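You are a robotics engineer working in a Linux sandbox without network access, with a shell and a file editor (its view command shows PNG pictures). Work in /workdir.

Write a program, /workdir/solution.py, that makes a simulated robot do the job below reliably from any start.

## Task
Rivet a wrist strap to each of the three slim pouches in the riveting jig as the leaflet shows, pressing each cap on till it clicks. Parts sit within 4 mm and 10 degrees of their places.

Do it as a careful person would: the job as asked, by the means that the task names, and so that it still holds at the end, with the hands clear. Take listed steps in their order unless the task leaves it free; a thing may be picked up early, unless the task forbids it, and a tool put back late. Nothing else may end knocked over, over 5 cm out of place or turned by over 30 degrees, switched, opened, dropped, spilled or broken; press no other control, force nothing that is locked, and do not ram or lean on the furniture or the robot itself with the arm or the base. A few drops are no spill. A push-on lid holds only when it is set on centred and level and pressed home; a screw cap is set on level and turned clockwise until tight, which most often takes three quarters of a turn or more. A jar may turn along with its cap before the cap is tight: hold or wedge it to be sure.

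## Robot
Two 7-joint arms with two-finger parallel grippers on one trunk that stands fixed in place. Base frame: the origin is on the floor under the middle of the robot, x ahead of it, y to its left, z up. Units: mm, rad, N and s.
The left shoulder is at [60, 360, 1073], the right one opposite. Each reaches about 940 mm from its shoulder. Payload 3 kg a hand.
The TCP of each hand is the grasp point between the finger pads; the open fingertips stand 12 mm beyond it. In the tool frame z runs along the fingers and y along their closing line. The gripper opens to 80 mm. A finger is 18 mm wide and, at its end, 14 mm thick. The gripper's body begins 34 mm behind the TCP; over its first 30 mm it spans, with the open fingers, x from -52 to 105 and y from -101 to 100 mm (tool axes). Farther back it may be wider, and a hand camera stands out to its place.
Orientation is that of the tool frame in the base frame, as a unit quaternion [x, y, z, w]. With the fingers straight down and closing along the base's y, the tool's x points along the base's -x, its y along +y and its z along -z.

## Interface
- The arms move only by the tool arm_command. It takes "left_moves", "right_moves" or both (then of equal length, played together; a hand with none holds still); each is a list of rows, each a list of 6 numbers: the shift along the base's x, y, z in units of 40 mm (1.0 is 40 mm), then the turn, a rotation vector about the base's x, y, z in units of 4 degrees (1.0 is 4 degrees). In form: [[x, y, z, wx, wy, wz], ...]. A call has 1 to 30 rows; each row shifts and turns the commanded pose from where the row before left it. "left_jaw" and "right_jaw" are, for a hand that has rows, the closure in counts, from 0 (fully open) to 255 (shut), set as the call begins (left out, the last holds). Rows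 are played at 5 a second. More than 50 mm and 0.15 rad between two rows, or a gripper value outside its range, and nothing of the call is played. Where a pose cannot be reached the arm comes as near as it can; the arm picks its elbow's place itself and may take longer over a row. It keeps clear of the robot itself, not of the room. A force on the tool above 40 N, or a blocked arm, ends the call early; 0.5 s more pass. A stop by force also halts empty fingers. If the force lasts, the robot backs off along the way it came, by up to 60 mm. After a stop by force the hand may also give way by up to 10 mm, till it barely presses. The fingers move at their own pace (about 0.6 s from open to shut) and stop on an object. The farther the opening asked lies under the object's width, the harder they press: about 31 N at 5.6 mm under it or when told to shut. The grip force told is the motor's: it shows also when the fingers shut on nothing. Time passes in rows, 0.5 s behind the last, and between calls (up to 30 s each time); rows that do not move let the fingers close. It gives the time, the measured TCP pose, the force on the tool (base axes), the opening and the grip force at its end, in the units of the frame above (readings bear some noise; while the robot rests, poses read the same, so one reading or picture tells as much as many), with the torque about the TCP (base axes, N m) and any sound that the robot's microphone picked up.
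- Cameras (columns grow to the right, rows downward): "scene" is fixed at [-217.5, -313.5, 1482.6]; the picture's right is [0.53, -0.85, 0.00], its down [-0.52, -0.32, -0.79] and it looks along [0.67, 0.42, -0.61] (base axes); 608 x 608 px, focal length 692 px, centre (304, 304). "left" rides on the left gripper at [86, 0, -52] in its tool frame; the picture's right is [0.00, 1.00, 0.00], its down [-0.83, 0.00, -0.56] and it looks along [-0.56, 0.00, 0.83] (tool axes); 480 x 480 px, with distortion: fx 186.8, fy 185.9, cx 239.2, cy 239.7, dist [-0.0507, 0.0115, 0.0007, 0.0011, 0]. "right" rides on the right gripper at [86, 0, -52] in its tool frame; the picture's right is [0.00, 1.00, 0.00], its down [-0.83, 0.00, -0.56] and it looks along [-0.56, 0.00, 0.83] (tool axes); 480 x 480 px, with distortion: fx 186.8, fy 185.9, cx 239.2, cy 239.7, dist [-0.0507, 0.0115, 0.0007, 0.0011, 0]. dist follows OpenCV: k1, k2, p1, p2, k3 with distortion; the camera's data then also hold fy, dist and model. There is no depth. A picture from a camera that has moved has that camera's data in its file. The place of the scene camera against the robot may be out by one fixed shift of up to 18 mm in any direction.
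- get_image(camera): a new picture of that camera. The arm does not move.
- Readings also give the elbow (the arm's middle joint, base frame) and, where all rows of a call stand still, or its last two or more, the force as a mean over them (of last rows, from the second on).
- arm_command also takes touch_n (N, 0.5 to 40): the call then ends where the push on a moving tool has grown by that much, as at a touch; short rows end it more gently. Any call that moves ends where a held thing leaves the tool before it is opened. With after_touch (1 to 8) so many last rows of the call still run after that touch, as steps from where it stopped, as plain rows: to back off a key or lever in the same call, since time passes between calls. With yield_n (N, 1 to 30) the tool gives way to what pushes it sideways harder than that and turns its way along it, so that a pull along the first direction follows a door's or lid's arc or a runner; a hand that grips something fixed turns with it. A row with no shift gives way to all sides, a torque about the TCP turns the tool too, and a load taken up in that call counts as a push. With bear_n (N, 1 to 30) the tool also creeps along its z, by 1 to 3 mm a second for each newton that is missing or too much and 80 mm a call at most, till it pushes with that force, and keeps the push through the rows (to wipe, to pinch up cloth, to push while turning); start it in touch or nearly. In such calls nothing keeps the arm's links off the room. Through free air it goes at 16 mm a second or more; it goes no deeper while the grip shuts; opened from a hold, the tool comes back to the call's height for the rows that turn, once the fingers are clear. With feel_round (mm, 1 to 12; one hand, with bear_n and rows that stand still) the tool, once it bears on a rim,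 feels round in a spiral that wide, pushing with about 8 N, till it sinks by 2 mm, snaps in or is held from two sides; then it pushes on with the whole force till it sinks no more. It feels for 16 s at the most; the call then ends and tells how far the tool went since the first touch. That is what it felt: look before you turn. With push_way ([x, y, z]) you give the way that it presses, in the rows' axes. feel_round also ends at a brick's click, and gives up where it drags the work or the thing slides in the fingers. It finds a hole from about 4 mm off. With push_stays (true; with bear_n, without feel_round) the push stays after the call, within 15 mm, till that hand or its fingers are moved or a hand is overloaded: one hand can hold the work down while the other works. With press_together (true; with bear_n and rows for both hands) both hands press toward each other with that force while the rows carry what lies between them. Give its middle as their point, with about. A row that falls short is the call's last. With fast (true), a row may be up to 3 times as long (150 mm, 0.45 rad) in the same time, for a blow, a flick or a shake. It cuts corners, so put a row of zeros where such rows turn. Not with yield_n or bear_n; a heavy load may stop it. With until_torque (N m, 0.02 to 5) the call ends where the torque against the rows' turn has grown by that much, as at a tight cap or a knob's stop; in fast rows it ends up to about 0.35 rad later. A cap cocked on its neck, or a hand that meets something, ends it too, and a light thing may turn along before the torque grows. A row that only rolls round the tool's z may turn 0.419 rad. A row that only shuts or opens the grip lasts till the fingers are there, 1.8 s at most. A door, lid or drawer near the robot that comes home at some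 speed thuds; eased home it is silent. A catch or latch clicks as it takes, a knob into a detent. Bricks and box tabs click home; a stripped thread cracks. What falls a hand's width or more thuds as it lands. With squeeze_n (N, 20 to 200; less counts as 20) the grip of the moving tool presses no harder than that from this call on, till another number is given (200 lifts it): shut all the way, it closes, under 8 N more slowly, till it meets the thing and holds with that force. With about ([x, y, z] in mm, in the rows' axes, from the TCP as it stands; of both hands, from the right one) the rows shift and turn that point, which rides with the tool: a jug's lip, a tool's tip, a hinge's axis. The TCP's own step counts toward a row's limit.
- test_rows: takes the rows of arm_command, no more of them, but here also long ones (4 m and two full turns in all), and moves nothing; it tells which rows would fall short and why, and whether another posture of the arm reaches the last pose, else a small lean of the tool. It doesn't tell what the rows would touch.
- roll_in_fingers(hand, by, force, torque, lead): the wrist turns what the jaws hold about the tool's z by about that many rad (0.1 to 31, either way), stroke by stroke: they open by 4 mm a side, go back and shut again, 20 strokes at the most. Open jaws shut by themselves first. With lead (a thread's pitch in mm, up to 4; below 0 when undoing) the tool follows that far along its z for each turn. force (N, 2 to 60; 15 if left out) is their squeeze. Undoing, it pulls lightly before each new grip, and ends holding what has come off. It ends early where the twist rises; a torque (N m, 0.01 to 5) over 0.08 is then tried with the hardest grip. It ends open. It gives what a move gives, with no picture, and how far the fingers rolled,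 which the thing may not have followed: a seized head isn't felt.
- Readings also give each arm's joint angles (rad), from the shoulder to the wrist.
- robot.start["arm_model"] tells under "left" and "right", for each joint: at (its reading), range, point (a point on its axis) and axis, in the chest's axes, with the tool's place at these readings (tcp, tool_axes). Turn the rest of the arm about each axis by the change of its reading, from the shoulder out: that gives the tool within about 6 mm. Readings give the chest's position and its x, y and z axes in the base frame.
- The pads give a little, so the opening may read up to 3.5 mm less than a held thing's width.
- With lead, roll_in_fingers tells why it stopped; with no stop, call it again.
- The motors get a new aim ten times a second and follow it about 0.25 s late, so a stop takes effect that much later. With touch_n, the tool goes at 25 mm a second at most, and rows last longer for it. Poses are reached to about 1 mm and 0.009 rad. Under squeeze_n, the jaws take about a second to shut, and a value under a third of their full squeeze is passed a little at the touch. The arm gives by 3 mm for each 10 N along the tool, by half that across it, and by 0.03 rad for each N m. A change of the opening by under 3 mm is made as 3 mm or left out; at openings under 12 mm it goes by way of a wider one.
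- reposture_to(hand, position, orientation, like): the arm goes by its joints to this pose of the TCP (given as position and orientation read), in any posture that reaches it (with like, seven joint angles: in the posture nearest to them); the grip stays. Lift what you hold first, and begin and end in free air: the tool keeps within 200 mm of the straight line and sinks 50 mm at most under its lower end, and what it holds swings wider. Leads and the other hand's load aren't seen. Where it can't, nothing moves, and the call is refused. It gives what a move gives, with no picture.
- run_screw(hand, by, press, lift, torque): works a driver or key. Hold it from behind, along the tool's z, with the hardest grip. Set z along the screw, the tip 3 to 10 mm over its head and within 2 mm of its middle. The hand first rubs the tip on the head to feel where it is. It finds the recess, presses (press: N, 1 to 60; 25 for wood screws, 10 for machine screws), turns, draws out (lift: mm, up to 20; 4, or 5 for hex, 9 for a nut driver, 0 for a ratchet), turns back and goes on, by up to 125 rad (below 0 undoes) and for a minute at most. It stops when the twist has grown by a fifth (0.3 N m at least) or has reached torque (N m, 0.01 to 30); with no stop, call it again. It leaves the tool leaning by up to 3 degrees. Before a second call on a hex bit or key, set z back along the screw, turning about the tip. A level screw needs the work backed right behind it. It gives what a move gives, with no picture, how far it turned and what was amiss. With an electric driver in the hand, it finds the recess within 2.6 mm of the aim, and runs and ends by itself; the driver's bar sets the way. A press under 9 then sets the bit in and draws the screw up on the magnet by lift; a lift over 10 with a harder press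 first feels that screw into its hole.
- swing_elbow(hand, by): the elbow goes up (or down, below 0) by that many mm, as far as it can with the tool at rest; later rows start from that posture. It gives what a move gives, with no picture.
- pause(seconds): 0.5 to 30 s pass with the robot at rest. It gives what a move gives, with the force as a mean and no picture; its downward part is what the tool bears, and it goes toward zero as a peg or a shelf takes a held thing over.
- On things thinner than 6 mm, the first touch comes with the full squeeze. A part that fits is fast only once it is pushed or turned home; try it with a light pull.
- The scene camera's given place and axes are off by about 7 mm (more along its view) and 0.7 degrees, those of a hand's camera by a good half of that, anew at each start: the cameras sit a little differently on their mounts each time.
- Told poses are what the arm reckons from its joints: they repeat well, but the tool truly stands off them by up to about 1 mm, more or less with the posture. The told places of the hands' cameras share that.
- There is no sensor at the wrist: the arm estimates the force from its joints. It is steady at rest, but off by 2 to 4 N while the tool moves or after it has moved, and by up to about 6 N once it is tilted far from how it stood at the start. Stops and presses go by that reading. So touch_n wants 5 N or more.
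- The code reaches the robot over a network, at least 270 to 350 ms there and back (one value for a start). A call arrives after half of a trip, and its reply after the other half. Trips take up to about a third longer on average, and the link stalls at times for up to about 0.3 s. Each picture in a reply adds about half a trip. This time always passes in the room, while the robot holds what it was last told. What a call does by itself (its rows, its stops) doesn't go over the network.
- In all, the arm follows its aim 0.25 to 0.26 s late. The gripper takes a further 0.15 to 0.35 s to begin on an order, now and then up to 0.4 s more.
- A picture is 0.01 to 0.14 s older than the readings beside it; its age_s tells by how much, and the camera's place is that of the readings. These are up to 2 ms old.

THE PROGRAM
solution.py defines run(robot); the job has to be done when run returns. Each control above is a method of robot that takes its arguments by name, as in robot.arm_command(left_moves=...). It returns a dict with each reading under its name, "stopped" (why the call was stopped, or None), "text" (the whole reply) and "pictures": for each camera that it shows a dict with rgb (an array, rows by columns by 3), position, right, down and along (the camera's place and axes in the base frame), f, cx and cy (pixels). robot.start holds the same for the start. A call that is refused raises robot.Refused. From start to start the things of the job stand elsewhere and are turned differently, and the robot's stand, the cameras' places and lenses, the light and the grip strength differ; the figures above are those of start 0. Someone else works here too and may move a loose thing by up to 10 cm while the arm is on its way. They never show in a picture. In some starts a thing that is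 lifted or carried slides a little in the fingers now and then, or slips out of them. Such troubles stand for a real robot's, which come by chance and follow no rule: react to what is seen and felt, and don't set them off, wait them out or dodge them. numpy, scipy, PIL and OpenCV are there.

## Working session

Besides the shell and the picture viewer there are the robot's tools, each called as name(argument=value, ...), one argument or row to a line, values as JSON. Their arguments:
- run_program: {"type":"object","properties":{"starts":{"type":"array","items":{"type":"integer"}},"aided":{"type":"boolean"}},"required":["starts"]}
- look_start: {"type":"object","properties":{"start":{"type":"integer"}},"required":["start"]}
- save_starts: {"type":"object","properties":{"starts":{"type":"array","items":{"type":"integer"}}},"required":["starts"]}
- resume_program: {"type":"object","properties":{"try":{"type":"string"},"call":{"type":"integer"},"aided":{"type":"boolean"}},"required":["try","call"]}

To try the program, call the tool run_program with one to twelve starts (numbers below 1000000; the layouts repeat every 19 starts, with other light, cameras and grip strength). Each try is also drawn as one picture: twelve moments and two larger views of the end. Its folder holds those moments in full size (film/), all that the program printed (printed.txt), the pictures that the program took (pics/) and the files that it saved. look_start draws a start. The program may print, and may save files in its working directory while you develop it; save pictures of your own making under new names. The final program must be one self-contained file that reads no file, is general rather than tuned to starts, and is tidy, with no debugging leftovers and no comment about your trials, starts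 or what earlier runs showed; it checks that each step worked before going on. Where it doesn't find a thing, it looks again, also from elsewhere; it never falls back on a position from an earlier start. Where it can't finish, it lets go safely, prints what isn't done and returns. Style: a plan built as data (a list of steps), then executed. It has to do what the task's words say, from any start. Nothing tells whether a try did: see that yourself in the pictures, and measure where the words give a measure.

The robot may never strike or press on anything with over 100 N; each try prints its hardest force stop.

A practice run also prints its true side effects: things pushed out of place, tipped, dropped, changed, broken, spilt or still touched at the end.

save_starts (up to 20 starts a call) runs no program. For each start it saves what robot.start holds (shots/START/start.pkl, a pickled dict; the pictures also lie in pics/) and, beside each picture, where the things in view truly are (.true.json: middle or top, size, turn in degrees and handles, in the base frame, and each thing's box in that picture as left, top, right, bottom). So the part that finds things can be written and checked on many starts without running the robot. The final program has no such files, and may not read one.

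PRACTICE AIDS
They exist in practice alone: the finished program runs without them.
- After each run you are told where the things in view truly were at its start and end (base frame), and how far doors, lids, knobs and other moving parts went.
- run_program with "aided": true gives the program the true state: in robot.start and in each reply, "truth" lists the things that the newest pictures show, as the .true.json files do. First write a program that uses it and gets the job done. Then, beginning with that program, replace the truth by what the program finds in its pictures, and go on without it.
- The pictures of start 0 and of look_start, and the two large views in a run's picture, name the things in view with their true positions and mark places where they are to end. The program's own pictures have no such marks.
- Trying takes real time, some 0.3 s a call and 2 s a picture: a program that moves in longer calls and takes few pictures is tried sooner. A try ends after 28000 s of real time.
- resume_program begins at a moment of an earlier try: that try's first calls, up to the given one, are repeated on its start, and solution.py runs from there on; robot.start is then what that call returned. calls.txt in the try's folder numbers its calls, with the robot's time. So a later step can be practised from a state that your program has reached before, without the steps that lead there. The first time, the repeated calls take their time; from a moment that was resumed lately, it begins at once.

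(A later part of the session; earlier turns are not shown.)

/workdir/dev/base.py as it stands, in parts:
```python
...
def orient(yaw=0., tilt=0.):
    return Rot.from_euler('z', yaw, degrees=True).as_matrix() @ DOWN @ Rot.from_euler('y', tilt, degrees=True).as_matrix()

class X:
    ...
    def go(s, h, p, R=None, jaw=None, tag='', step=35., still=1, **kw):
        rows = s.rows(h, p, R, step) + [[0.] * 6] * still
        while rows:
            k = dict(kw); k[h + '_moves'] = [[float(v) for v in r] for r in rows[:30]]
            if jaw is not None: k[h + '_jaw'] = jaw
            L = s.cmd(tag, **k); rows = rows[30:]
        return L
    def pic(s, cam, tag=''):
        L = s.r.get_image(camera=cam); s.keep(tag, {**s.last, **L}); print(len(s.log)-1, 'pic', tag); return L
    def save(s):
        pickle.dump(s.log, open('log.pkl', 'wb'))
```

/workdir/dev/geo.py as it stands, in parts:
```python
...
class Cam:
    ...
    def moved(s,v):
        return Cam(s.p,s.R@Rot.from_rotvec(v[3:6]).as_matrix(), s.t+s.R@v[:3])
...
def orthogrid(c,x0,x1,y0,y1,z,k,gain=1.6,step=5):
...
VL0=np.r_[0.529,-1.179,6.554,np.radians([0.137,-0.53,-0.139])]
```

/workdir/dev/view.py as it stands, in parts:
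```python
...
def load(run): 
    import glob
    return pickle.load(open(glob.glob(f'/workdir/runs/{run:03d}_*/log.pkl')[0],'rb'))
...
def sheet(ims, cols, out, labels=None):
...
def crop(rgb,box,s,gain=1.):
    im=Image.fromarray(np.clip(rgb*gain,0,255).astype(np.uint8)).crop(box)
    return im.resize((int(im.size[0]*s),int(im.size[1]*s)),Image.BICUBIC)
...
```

View /workdir/tmp/a.png

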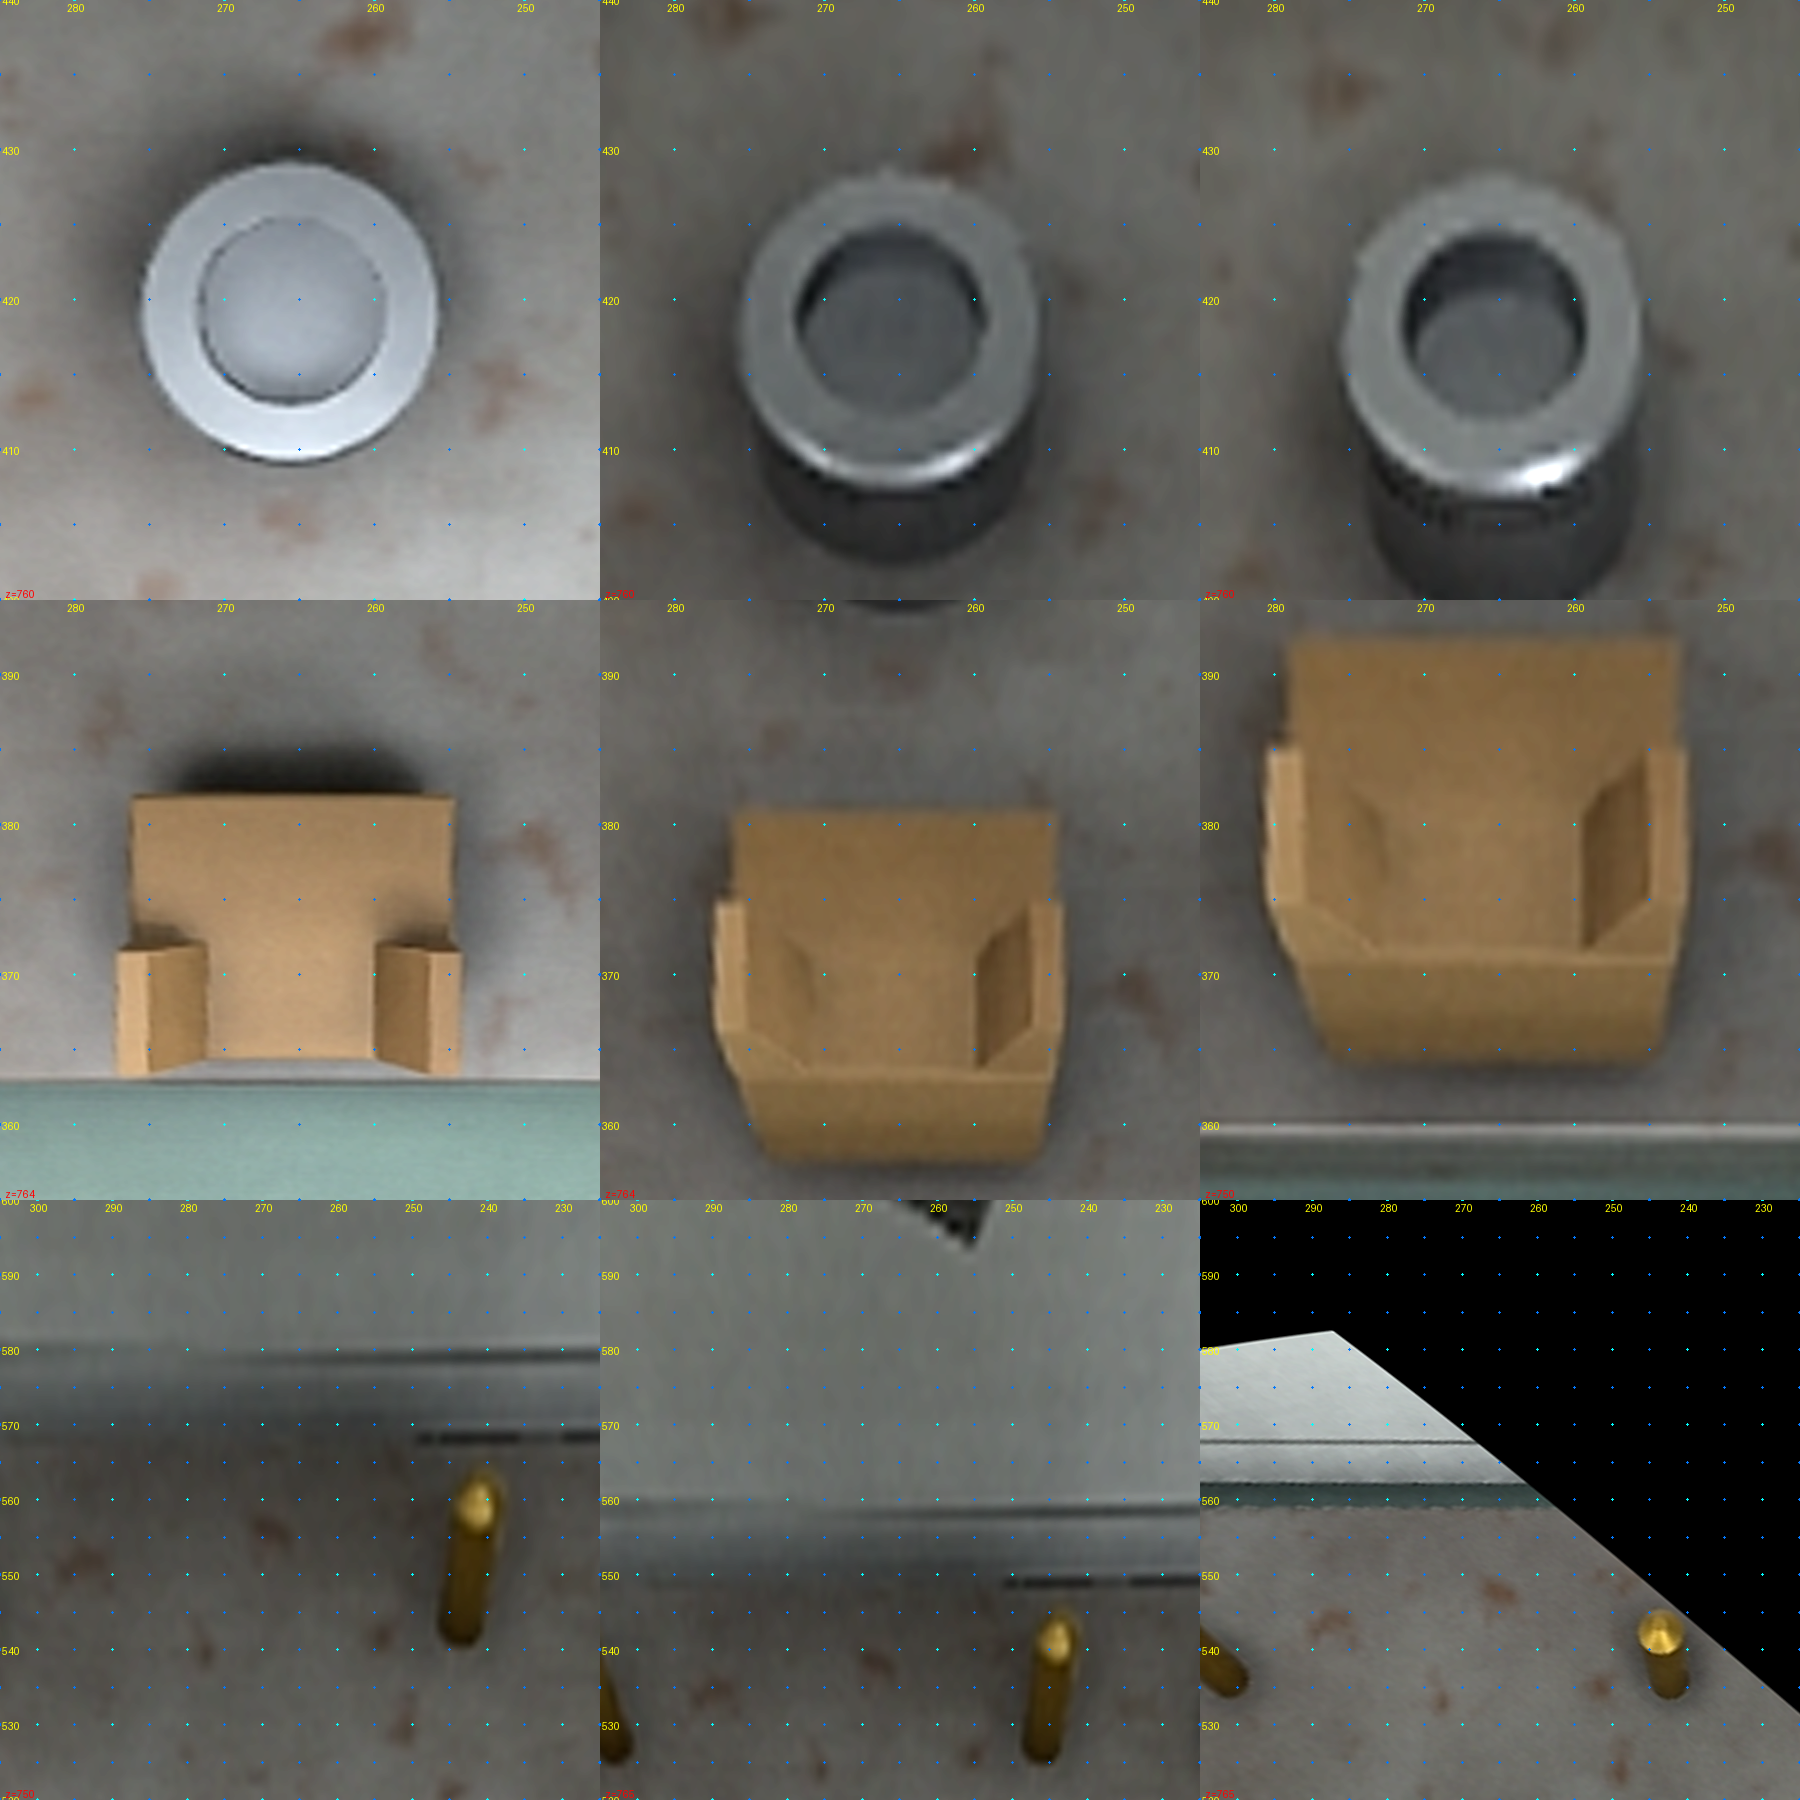

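```bash
cd /workdir; cat > dev/e4.py <<'E'
def run(robot):
    x = X(robot)
    def at(h, c, yaw, tilt, tag):
        R = orient(yaw, tilt)
        x.go(h, np.array(c) - R @ np.array([86, 0, -52.]), R, tag=tag); x.pic(h, tag)
    try:
        x.go('right', [450, -330, 1000], orient(0))
        x.go('left', [450, 450, 950], orient(0))
        at('left', (390, 470, 845), 0, 0, 'pouch')
        at('left', (330, 470, 845), 0, 0, 'pouch')
        at('left', (450, 487, 900), 0, 0, 'pouch')
        at('left', (400, 560, 845), -90, 0, 'pouch')
        at('left', (490, 560, 845), -90, 0, 'pouch')
        x.go('left', [400, 100, 900], orient(0))
        at('left', (370, 10, 842), 0, 0, 'tab')
        at('left', (320, 10, 842), 0, 0, 'tab')
        at('left', (280, 10, 842), 0, 0, 'tab')
        at('left', (400, -37, 950), 0, 0, 'board')
        at('left', (480, -40, 842), 0, 0, 'cap')
        at('left', (400, -40, 842), 0, 0, 'cap')
        at('left', (480, 40, 842), -90, 0, 'cap')
        at('left', (350, 90, 842), -90, 0, 'tab')
        at('left', (592, -60, 822), -90, 0, 'post')
        at('left', (520, -124, 822), 0, 0, 'post')
        at('left', (500, -124, 800), 0, -15, 'post')
        at('left', (570, -124, 822), 0, 0, 'post')
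    finally:
        x.save()
E
cat dev/base.py dev/e4.py > solution.py
```

```text
(no output)
```

run_program(
  starts=[0],
  aided=true,
)

```text
start 0: the program ran to its end; ended at 55 s after 37 calls; force stops 1, the hardest at 86 N; side effects: none; picture: runs/006_start0/film.png
truly, at the start (base frame, mm): rivet post middle [289.0, 116.0, 747.0], turned -100.0 degrees; slim pouch middle [453.0, 487.0, 751.0], turned -175.0 degrees; short strap tab middle [346.0, 9.0, 763.0], turned -176.0 degrees; rivet post middle [592.0, -124.0, 747.0], turned 124.0 degrees; slim pouch middle [522.0, 589.0, 751.0], turned 176.0 degrees; short strap tab middle [350.0, -41.0, 763.0], turned -176.0 degrees; rivet post middle [498.0, -48.0, 756.0], turned -77.0 degrees; slim pouch middle [391.0, 734.0, 751.0], turned 57.0 degrees; short strap tab middle [353.0, -91.0, 763.0], turned -176.0 degrees; rivet cap middle [465.0, 17.0, 763.0], turned -86.0 degrees; rivet cap middle [468.0, -33.0, 763.0], turned -86.0 degrees; rivet cap middle [471.0, -83.0, 763.0], turned -86.0 degrees; strap leaflet middle [634.0, 265.0, 888.0], turned -90.0 degrees; riveting jig middle [465.0, 265.0, 754.0], turned -90.0 degrees; rivet board middle [406.0, -37.0, 751.0], turned -86.0 degrees; short wrist strap middle [264.0, -97.0, 750.0]
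truly, at the end (base frame, mm): rivet post middle [289.0, 116.0, 747.0], turned -100.0 degrees; slim pouch middle [380.0, 484.0, 751.0], turned -175.0 degrees; short strap tab middle [349.0, 7.0, 763.0], turned -176.0 degrees; rivet post middle [592.0, -124.0, 747.0], turned 124.0 degrees; slim pouch middle [522.0, 589.0, 751.0], turned 176.0 degrees; short strap tab middle [352.0, -43.0, 763.0], turned -176.0 degrees; rivet post middle [501.0, -50.0, 756.0], turned -77.0 degrees; slim pouch middle [391.0, 734.0, 751.0], turned 57.0 degrees; short strap tab middle [356.0, -92.0, 763.0], turned -176.0 degrees; rivet cap middle [468.0, 15.0, 763.0], turned -86.0 degrees; rivet cap middle [472.0, -35.0, 763.0], turned -86.0 degrees; rivet cap middle [476.0, -85.0, 763.0], turned -82.0 degrees; rivet board middle [410.0, -40.0, 751.0], turned -86.0 degrees; short wrist strap middle [267.0, -98.0, 750.0]; short wrist strap middle [263.0, -48.0, 750.0]; strap leaflet middle [634.0, 265.0, 888.0], turned -90.0 degrees
1  t 2.1 [449.3, -330.0, 1000.0] [0.0, 1.0, 0.0, 0.001] F [0.6, -3.1, 0.7] w 80.1 0.1 None [] {}
2  t 4.6 [449.3, 450.5, 949.7] [0.0, 1.0, -0.001, 0.0] F [-0.2, -0.8, -0.3] w 80.1 0.0 None [] {}
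3 pouch t 6.6 [476.5, 469.7, 793.3] [0.0, 1.0, 0.0, 0.0] F [0.1, -0.9, 0.2] w 80.1 0.1 None [] {}
4 pic pouch
5 pouch t 8.6 [415.6, 469.6, 793.2] [-0.001, 1.0, 0.0, 0.0] F [2.3, 0.0, 1.1] w 80.1 0.0 None [] {}
6 pic pouch
7 pouch t 11.0 [536.3, 486.9, 848.7] [0.0, 1.0, 0.0, -0.001] F [-0.8, -0.9, 0.8] w 80.1 0.1 None [] {}
8 pic pouch
9 pouch t 15.4 [400.1, 474.6, 791.9] [0.708, 0.706, 0.001, 0.001] F [1.3, 0.5, 0.6] w 80.1 0.1 None [] {}
10 pic pouch
11 pouch t 17.6 [490.5, 473.8, 792.8] [0.707, 0.707, 0.001, 0.0] F [-0.8, -0.2, 0.5] w 80.1 0.0 None [] {}
12 pic pouch
13  t 22.0 [399.2, 99.5, 901.1] [-0.002, 1.0, -0.003, 0.003] F [1.5, 1.3, 0.5] w 80.1 0.0 None [] {}
14 tab t 24.1 [455.9, 11.4, 789.5] [0.0, 1.0, 0.001, -0.001] F [-0.3, -0.5, 0.8] w 80.1 0.1 None [] {}
15 pic tab
16 tab t 26.0 [406.9, 10.0, 790.5] [0.0, 1.0, 0.001, 0.0] F [1.1, -0.6, 0.8] w 80.1 0.0 None [] {}
17 pic tab
18 tab t 28.0 [365.6, 9.4, 789.6] [0.0, 1.0, 0.001, 0.0] F [2.1, 0.4, 0.7] w 80.1 0.0 None [] {}
19 pic tab
20 board t 30.6 [486.3, -36.6, 898.6] [0.001, 1.0, -0.002, 0.0] F [0.0, -0.2, -0.1] w 80.1 0.1 None [] {}
21 pic board
22 cap t 33.0 [565.6, -39.9, 788.8] [0.001, 1.0, -0.001, 0.0] F [-0.1, -0.2, 1.3] w 80.1 0.0 None [] {}
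23 pic cap
24 cap t 35.2 [486.4, -40.1, 790.8] [0.001, 1.0, 0.001, 0.0] F [0.9, 0.4, 1.2] w 80.1 0.1 None [] {}
25 pic cap
26 cap t 39.6 [478.8, -46.2, 789.8] [0.705, 0.709, 0.002, 0.001] F [0.9, 0.2, 0.3] w 80.1 0.0 None [] {}
27 pic cap
28 tab t 42.0 [350.4, 4.9, 790.3] [0.708, 0.707, -0.002, 0.0] F [1.9, -2.0, 0.0] w 80.1 0.0 None [] {}
29 pic tab
30 post t 45.5 [591.4, -146.6, 769.4] [0.708, 0.706, 0.001, -0.001] F [0.9, 0.1, 0.3] w 80.1 0.1 None [] {}
31 pic post
32 post t 49.9 [606.0, -124.5, 768.5] [-0.002, 1.0, 0.0, 0.0] F [0.0, -0.2, 0.8] w 80.1 0.0 None [] {}
33 pic post
34 post t 52.1 [596.5, -123.9, 773.4] [0.004, 0.991, 0.0, 0.131] F [0.0, -0.4, 0.2] w 80.1 0.0 None [] {}
35 pic post
36 post t 54.3 [648.5, -123.7, 768.9] [-0.002, 1.0, -0.004, 0.01] F [-2.8, 1.4, 2.3] w 80.1 0.1 stopped in row 4 (left hand): the force on the tool passed its limit at 86 N (the readings are from after the stop); the commanded pose is now the measured one [] {}
37 pic post
```

```bash
cd /workdir/dev; python3 -c "
from view import *
from geo import *
L=load(6)
for i in (4,6,8,10,12): print(i,[(t['centre'],t['yaw']) for t in L[i]['truth'] if t['name']=='slim pouch'] if isinstance(L[i]['truth'],list) else L[i]['truth'])
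ids=[4,6,8,10,12,15,17,19,21,23,25,27,29,31,33,35]
sheet([crop(pic(L,i)['rgb'],(0,0,480,400),1.0) for i in ids],4,'a.png',ids)
"
```

```text
4 [([380.0, 484.0, 751.0], -175.0), ([522.0, 589.0, 751.0], 176.0), ([391.0, 734.0, 751.0], 57.0)]
6 [([380.0, 484.0, 751.0], -175.0), ([522.0, 589.0, 751.0], 176.0), ([391.0, 734.0, 751.0], 57.0)]
8 [([380.0, 484.0, 751.0], -175.0), ([522.0, 589.0, 751.0], 176.0), ([391.0, 734.0, 751.0], 57.0)]
10 [([380.0, 484.0, 751.0], -175.0), ([522.0, 589.0, 751.0], 176.0), ([391.0, 734.0, 751.0], 57.0)]
12 [([380.0, 484.0, 751.0], -175.0), ([522.0, 589.0, 751.0], 176.0), ([391.0, 734.0, 751.0], 57.0)]
```

View /workdir/tmp/a.png

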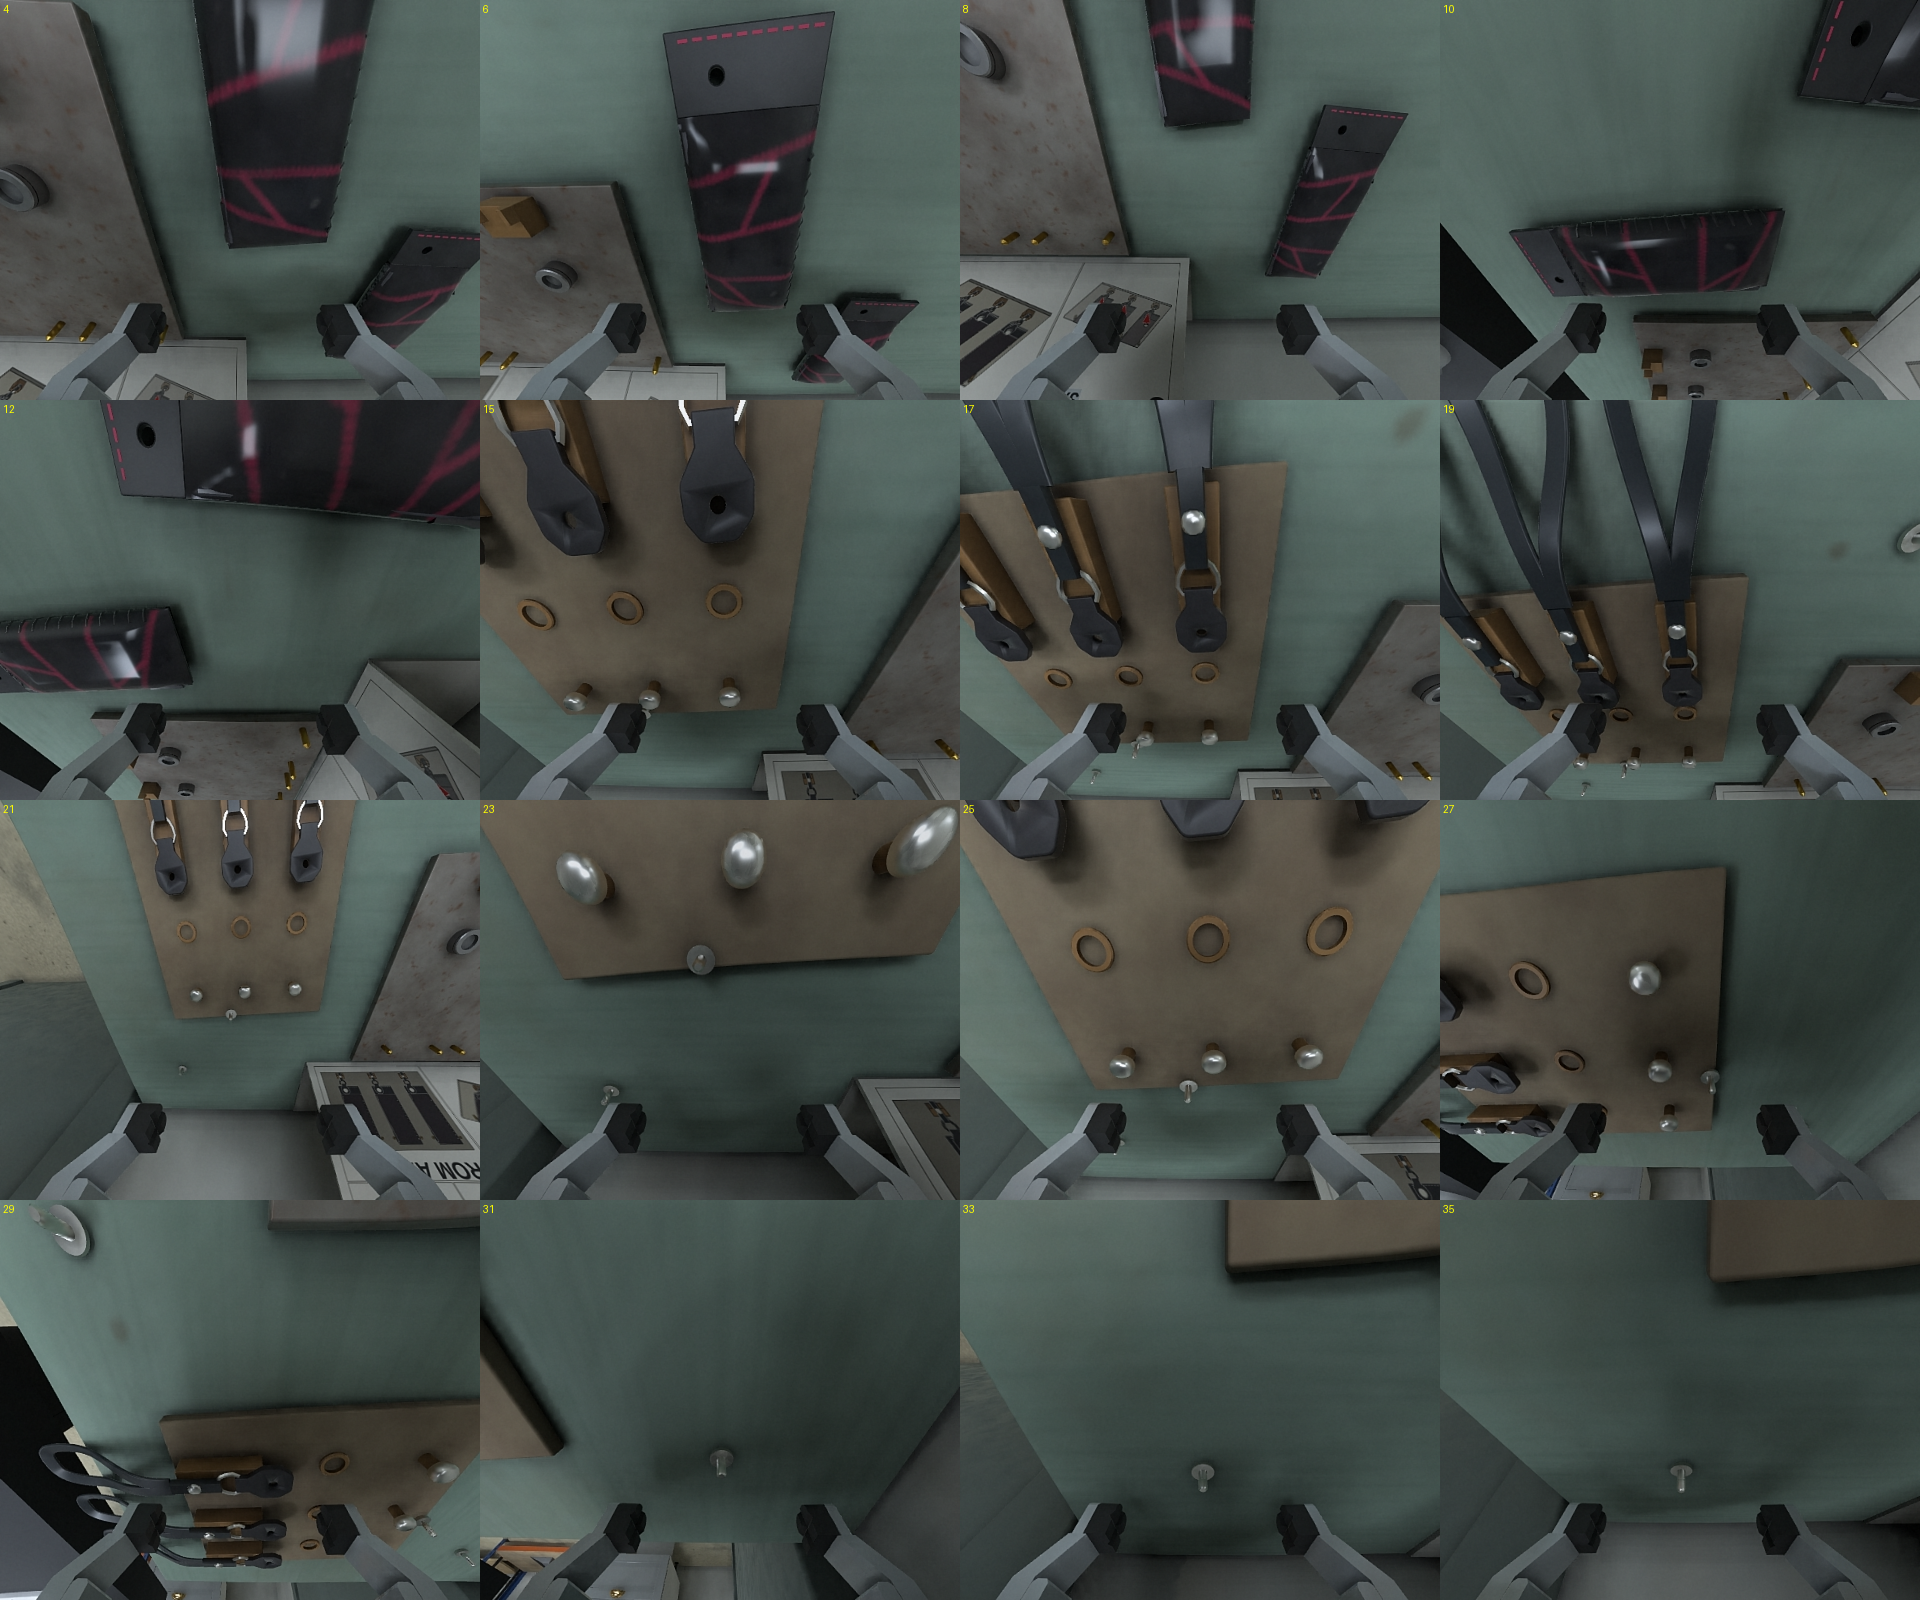

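```bash
cd /workdir/dev; cat >> geo.py <<'E'
def local(c,cx,cy,yaw):
    Rz=Rot.from_euler('z',-yaw,degrees=True).as_matrix()
    return Cam(c.p,Rz@c.R,Rz@(c.t-[cx,cy,0]))
E
python3 -c "
from view import *
from geo import *
L=load(6); M=load(3)
c=lambda L,i,*a:local(Cam(pic(L,i)).moved(VL0),*a)
A=(380,484.5,5); B=(453,487.5,5); C=(522,589.5,-4)
sheet([orthogrid(c(L,6,*A),-85,-15,-35,35,752,8.5,2.5),orthogrid(c(M,14,*B),-85,-15,-35,35,752,8.5,2.5),orthogrid(c(L,10,*A),-85,-15,-35,35,752,8.5,2.5),
orthogrid(c(L,4,*A),15,85,-35,35,752,8.5,2.5),orthogrid(c(L,8,*C),-85,-15,-35,35,752,8.5,2.5),orthogrid(c(M,16,*B),-85,-15,-35,35,752,8.5,2.5)],3,'a.png')
"
```

```text
(no output)
```

View /workdir/tmp/a.png

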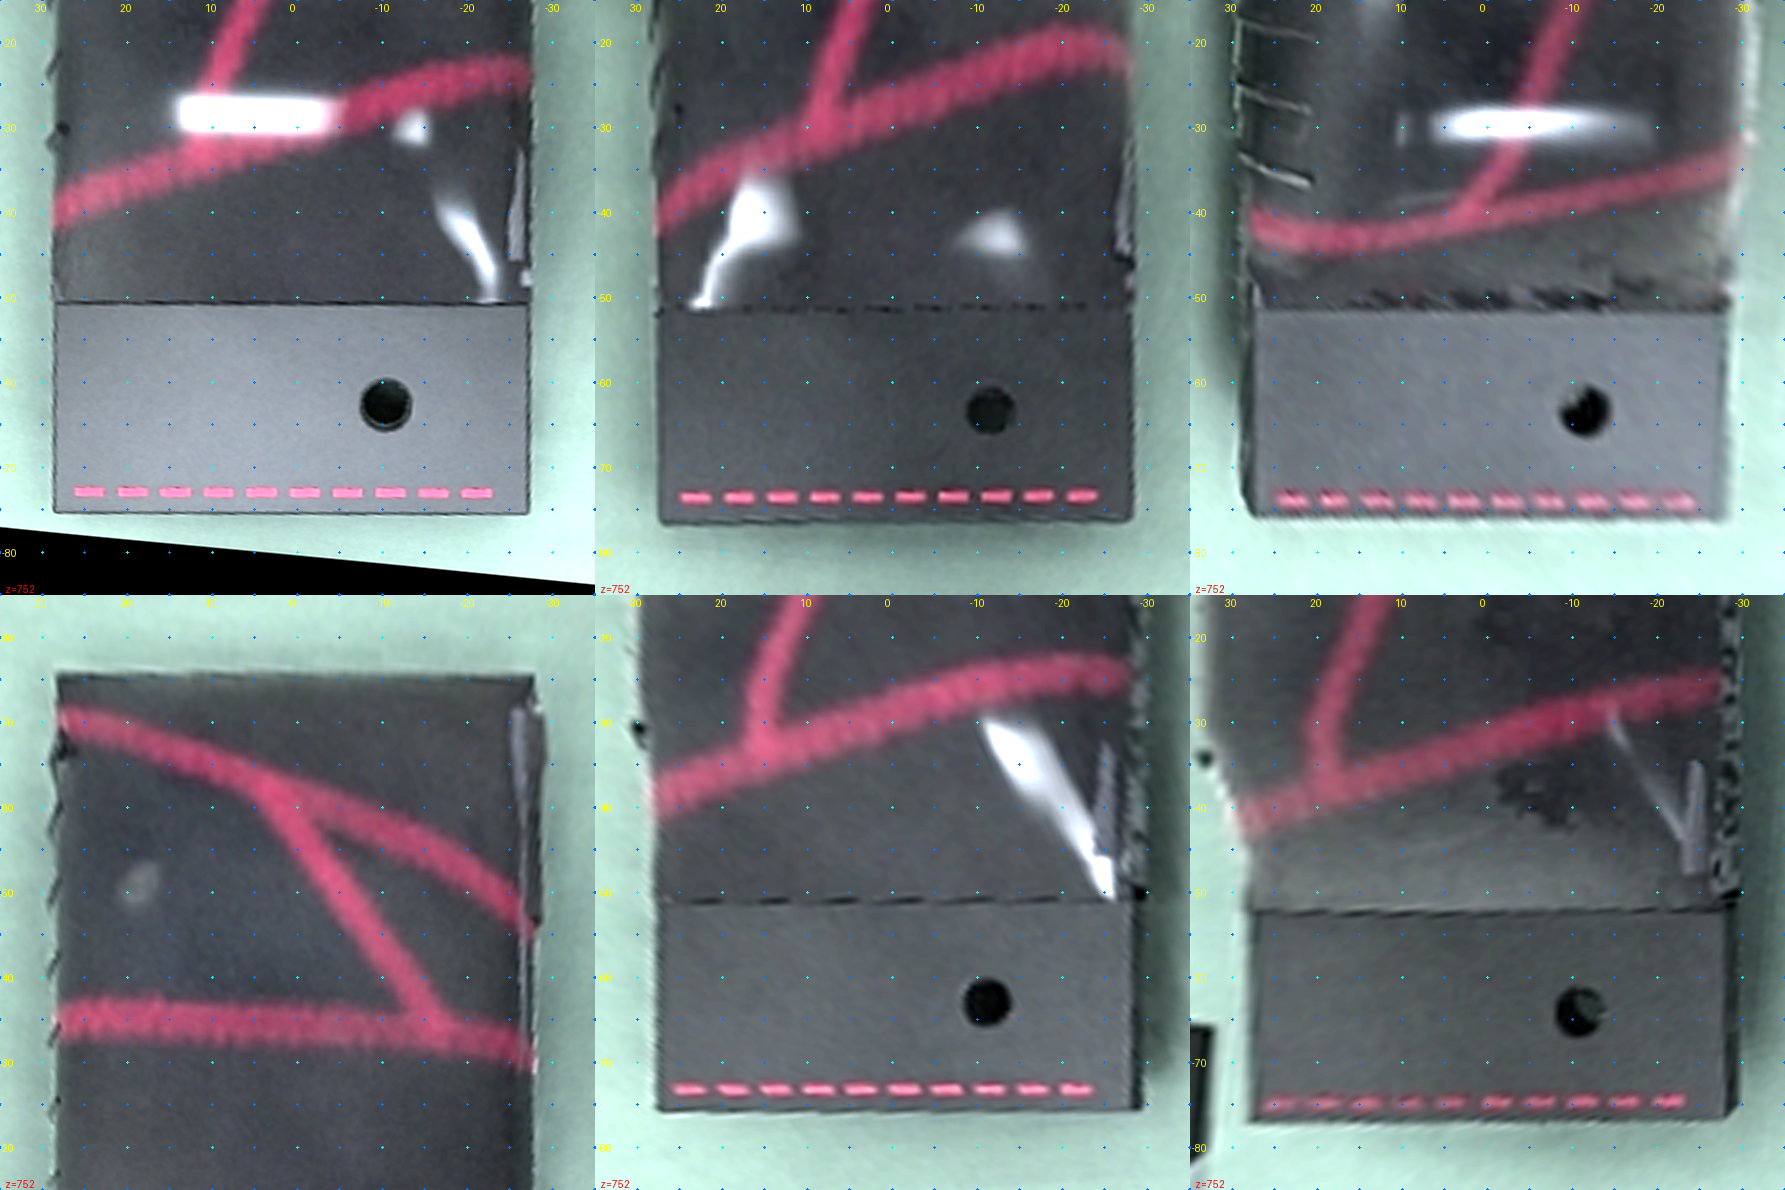

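```bash
cd /workdir/dev; python3 -c "
from view import *
from geo import *
L=load(6); M=load(3)
c=lambda L,i,*a:local(Cam(pic(L,i)).moved(VL0),*a)
A=(346,9.5,4); B=(468,-32.5,4); C=(592,-123.5,0); D=(498,-47.5,0)
k=7.5
sheet([orthogrid(c(L,15,*A),-40,40,-20,20,766,k*1.2,2.5),orthogrid(c(L,17,*A),-40,40,-20,20,766,k*1.2,2.5),orthogrid(c(L,19,*A),-40,40,-20,20,766,k*1.2,2.5),orthogrid(c(L,29,*A),-40,40,-20,20,766,k*1.2,2.5),orthogrid(c(L,17,*A),-40,40,-20,20,761,k*1.2,2.5),
],5,'a.png')
sheet([orthogrid(c(L,23,*B),-15,15,-15,15,762,12,1.8),orthogrid(c(L,25,*B),-15,15,-15,15,762,12,1.8),orthogrid(c(L,27,*B),-15,15,-15,15,762,12,1.8),orthogrid(c(L,15,*B),-15,15,-15,15,762,12,1.8),orthogrid(c(L,23,*D),-10,20,-15,15,751,12,2.2),
orthogrid(c(L,25,*D),-10,20,-15,15,751,12,2.2),orthogrid(c(L,31,*C),-15,15,-22,8,742,12,2.2),orthogrid(c(L,33,*C),-8,22,-15,15,742,12,2.2),orthogrid(c(L,35,*C),-8,22,-15,15,742,12,2.2),crop(pic(L,29)['rgb'],(20,0,110,90),4,1.6)],5,'b.png')
"
```

```text
(no output)
```

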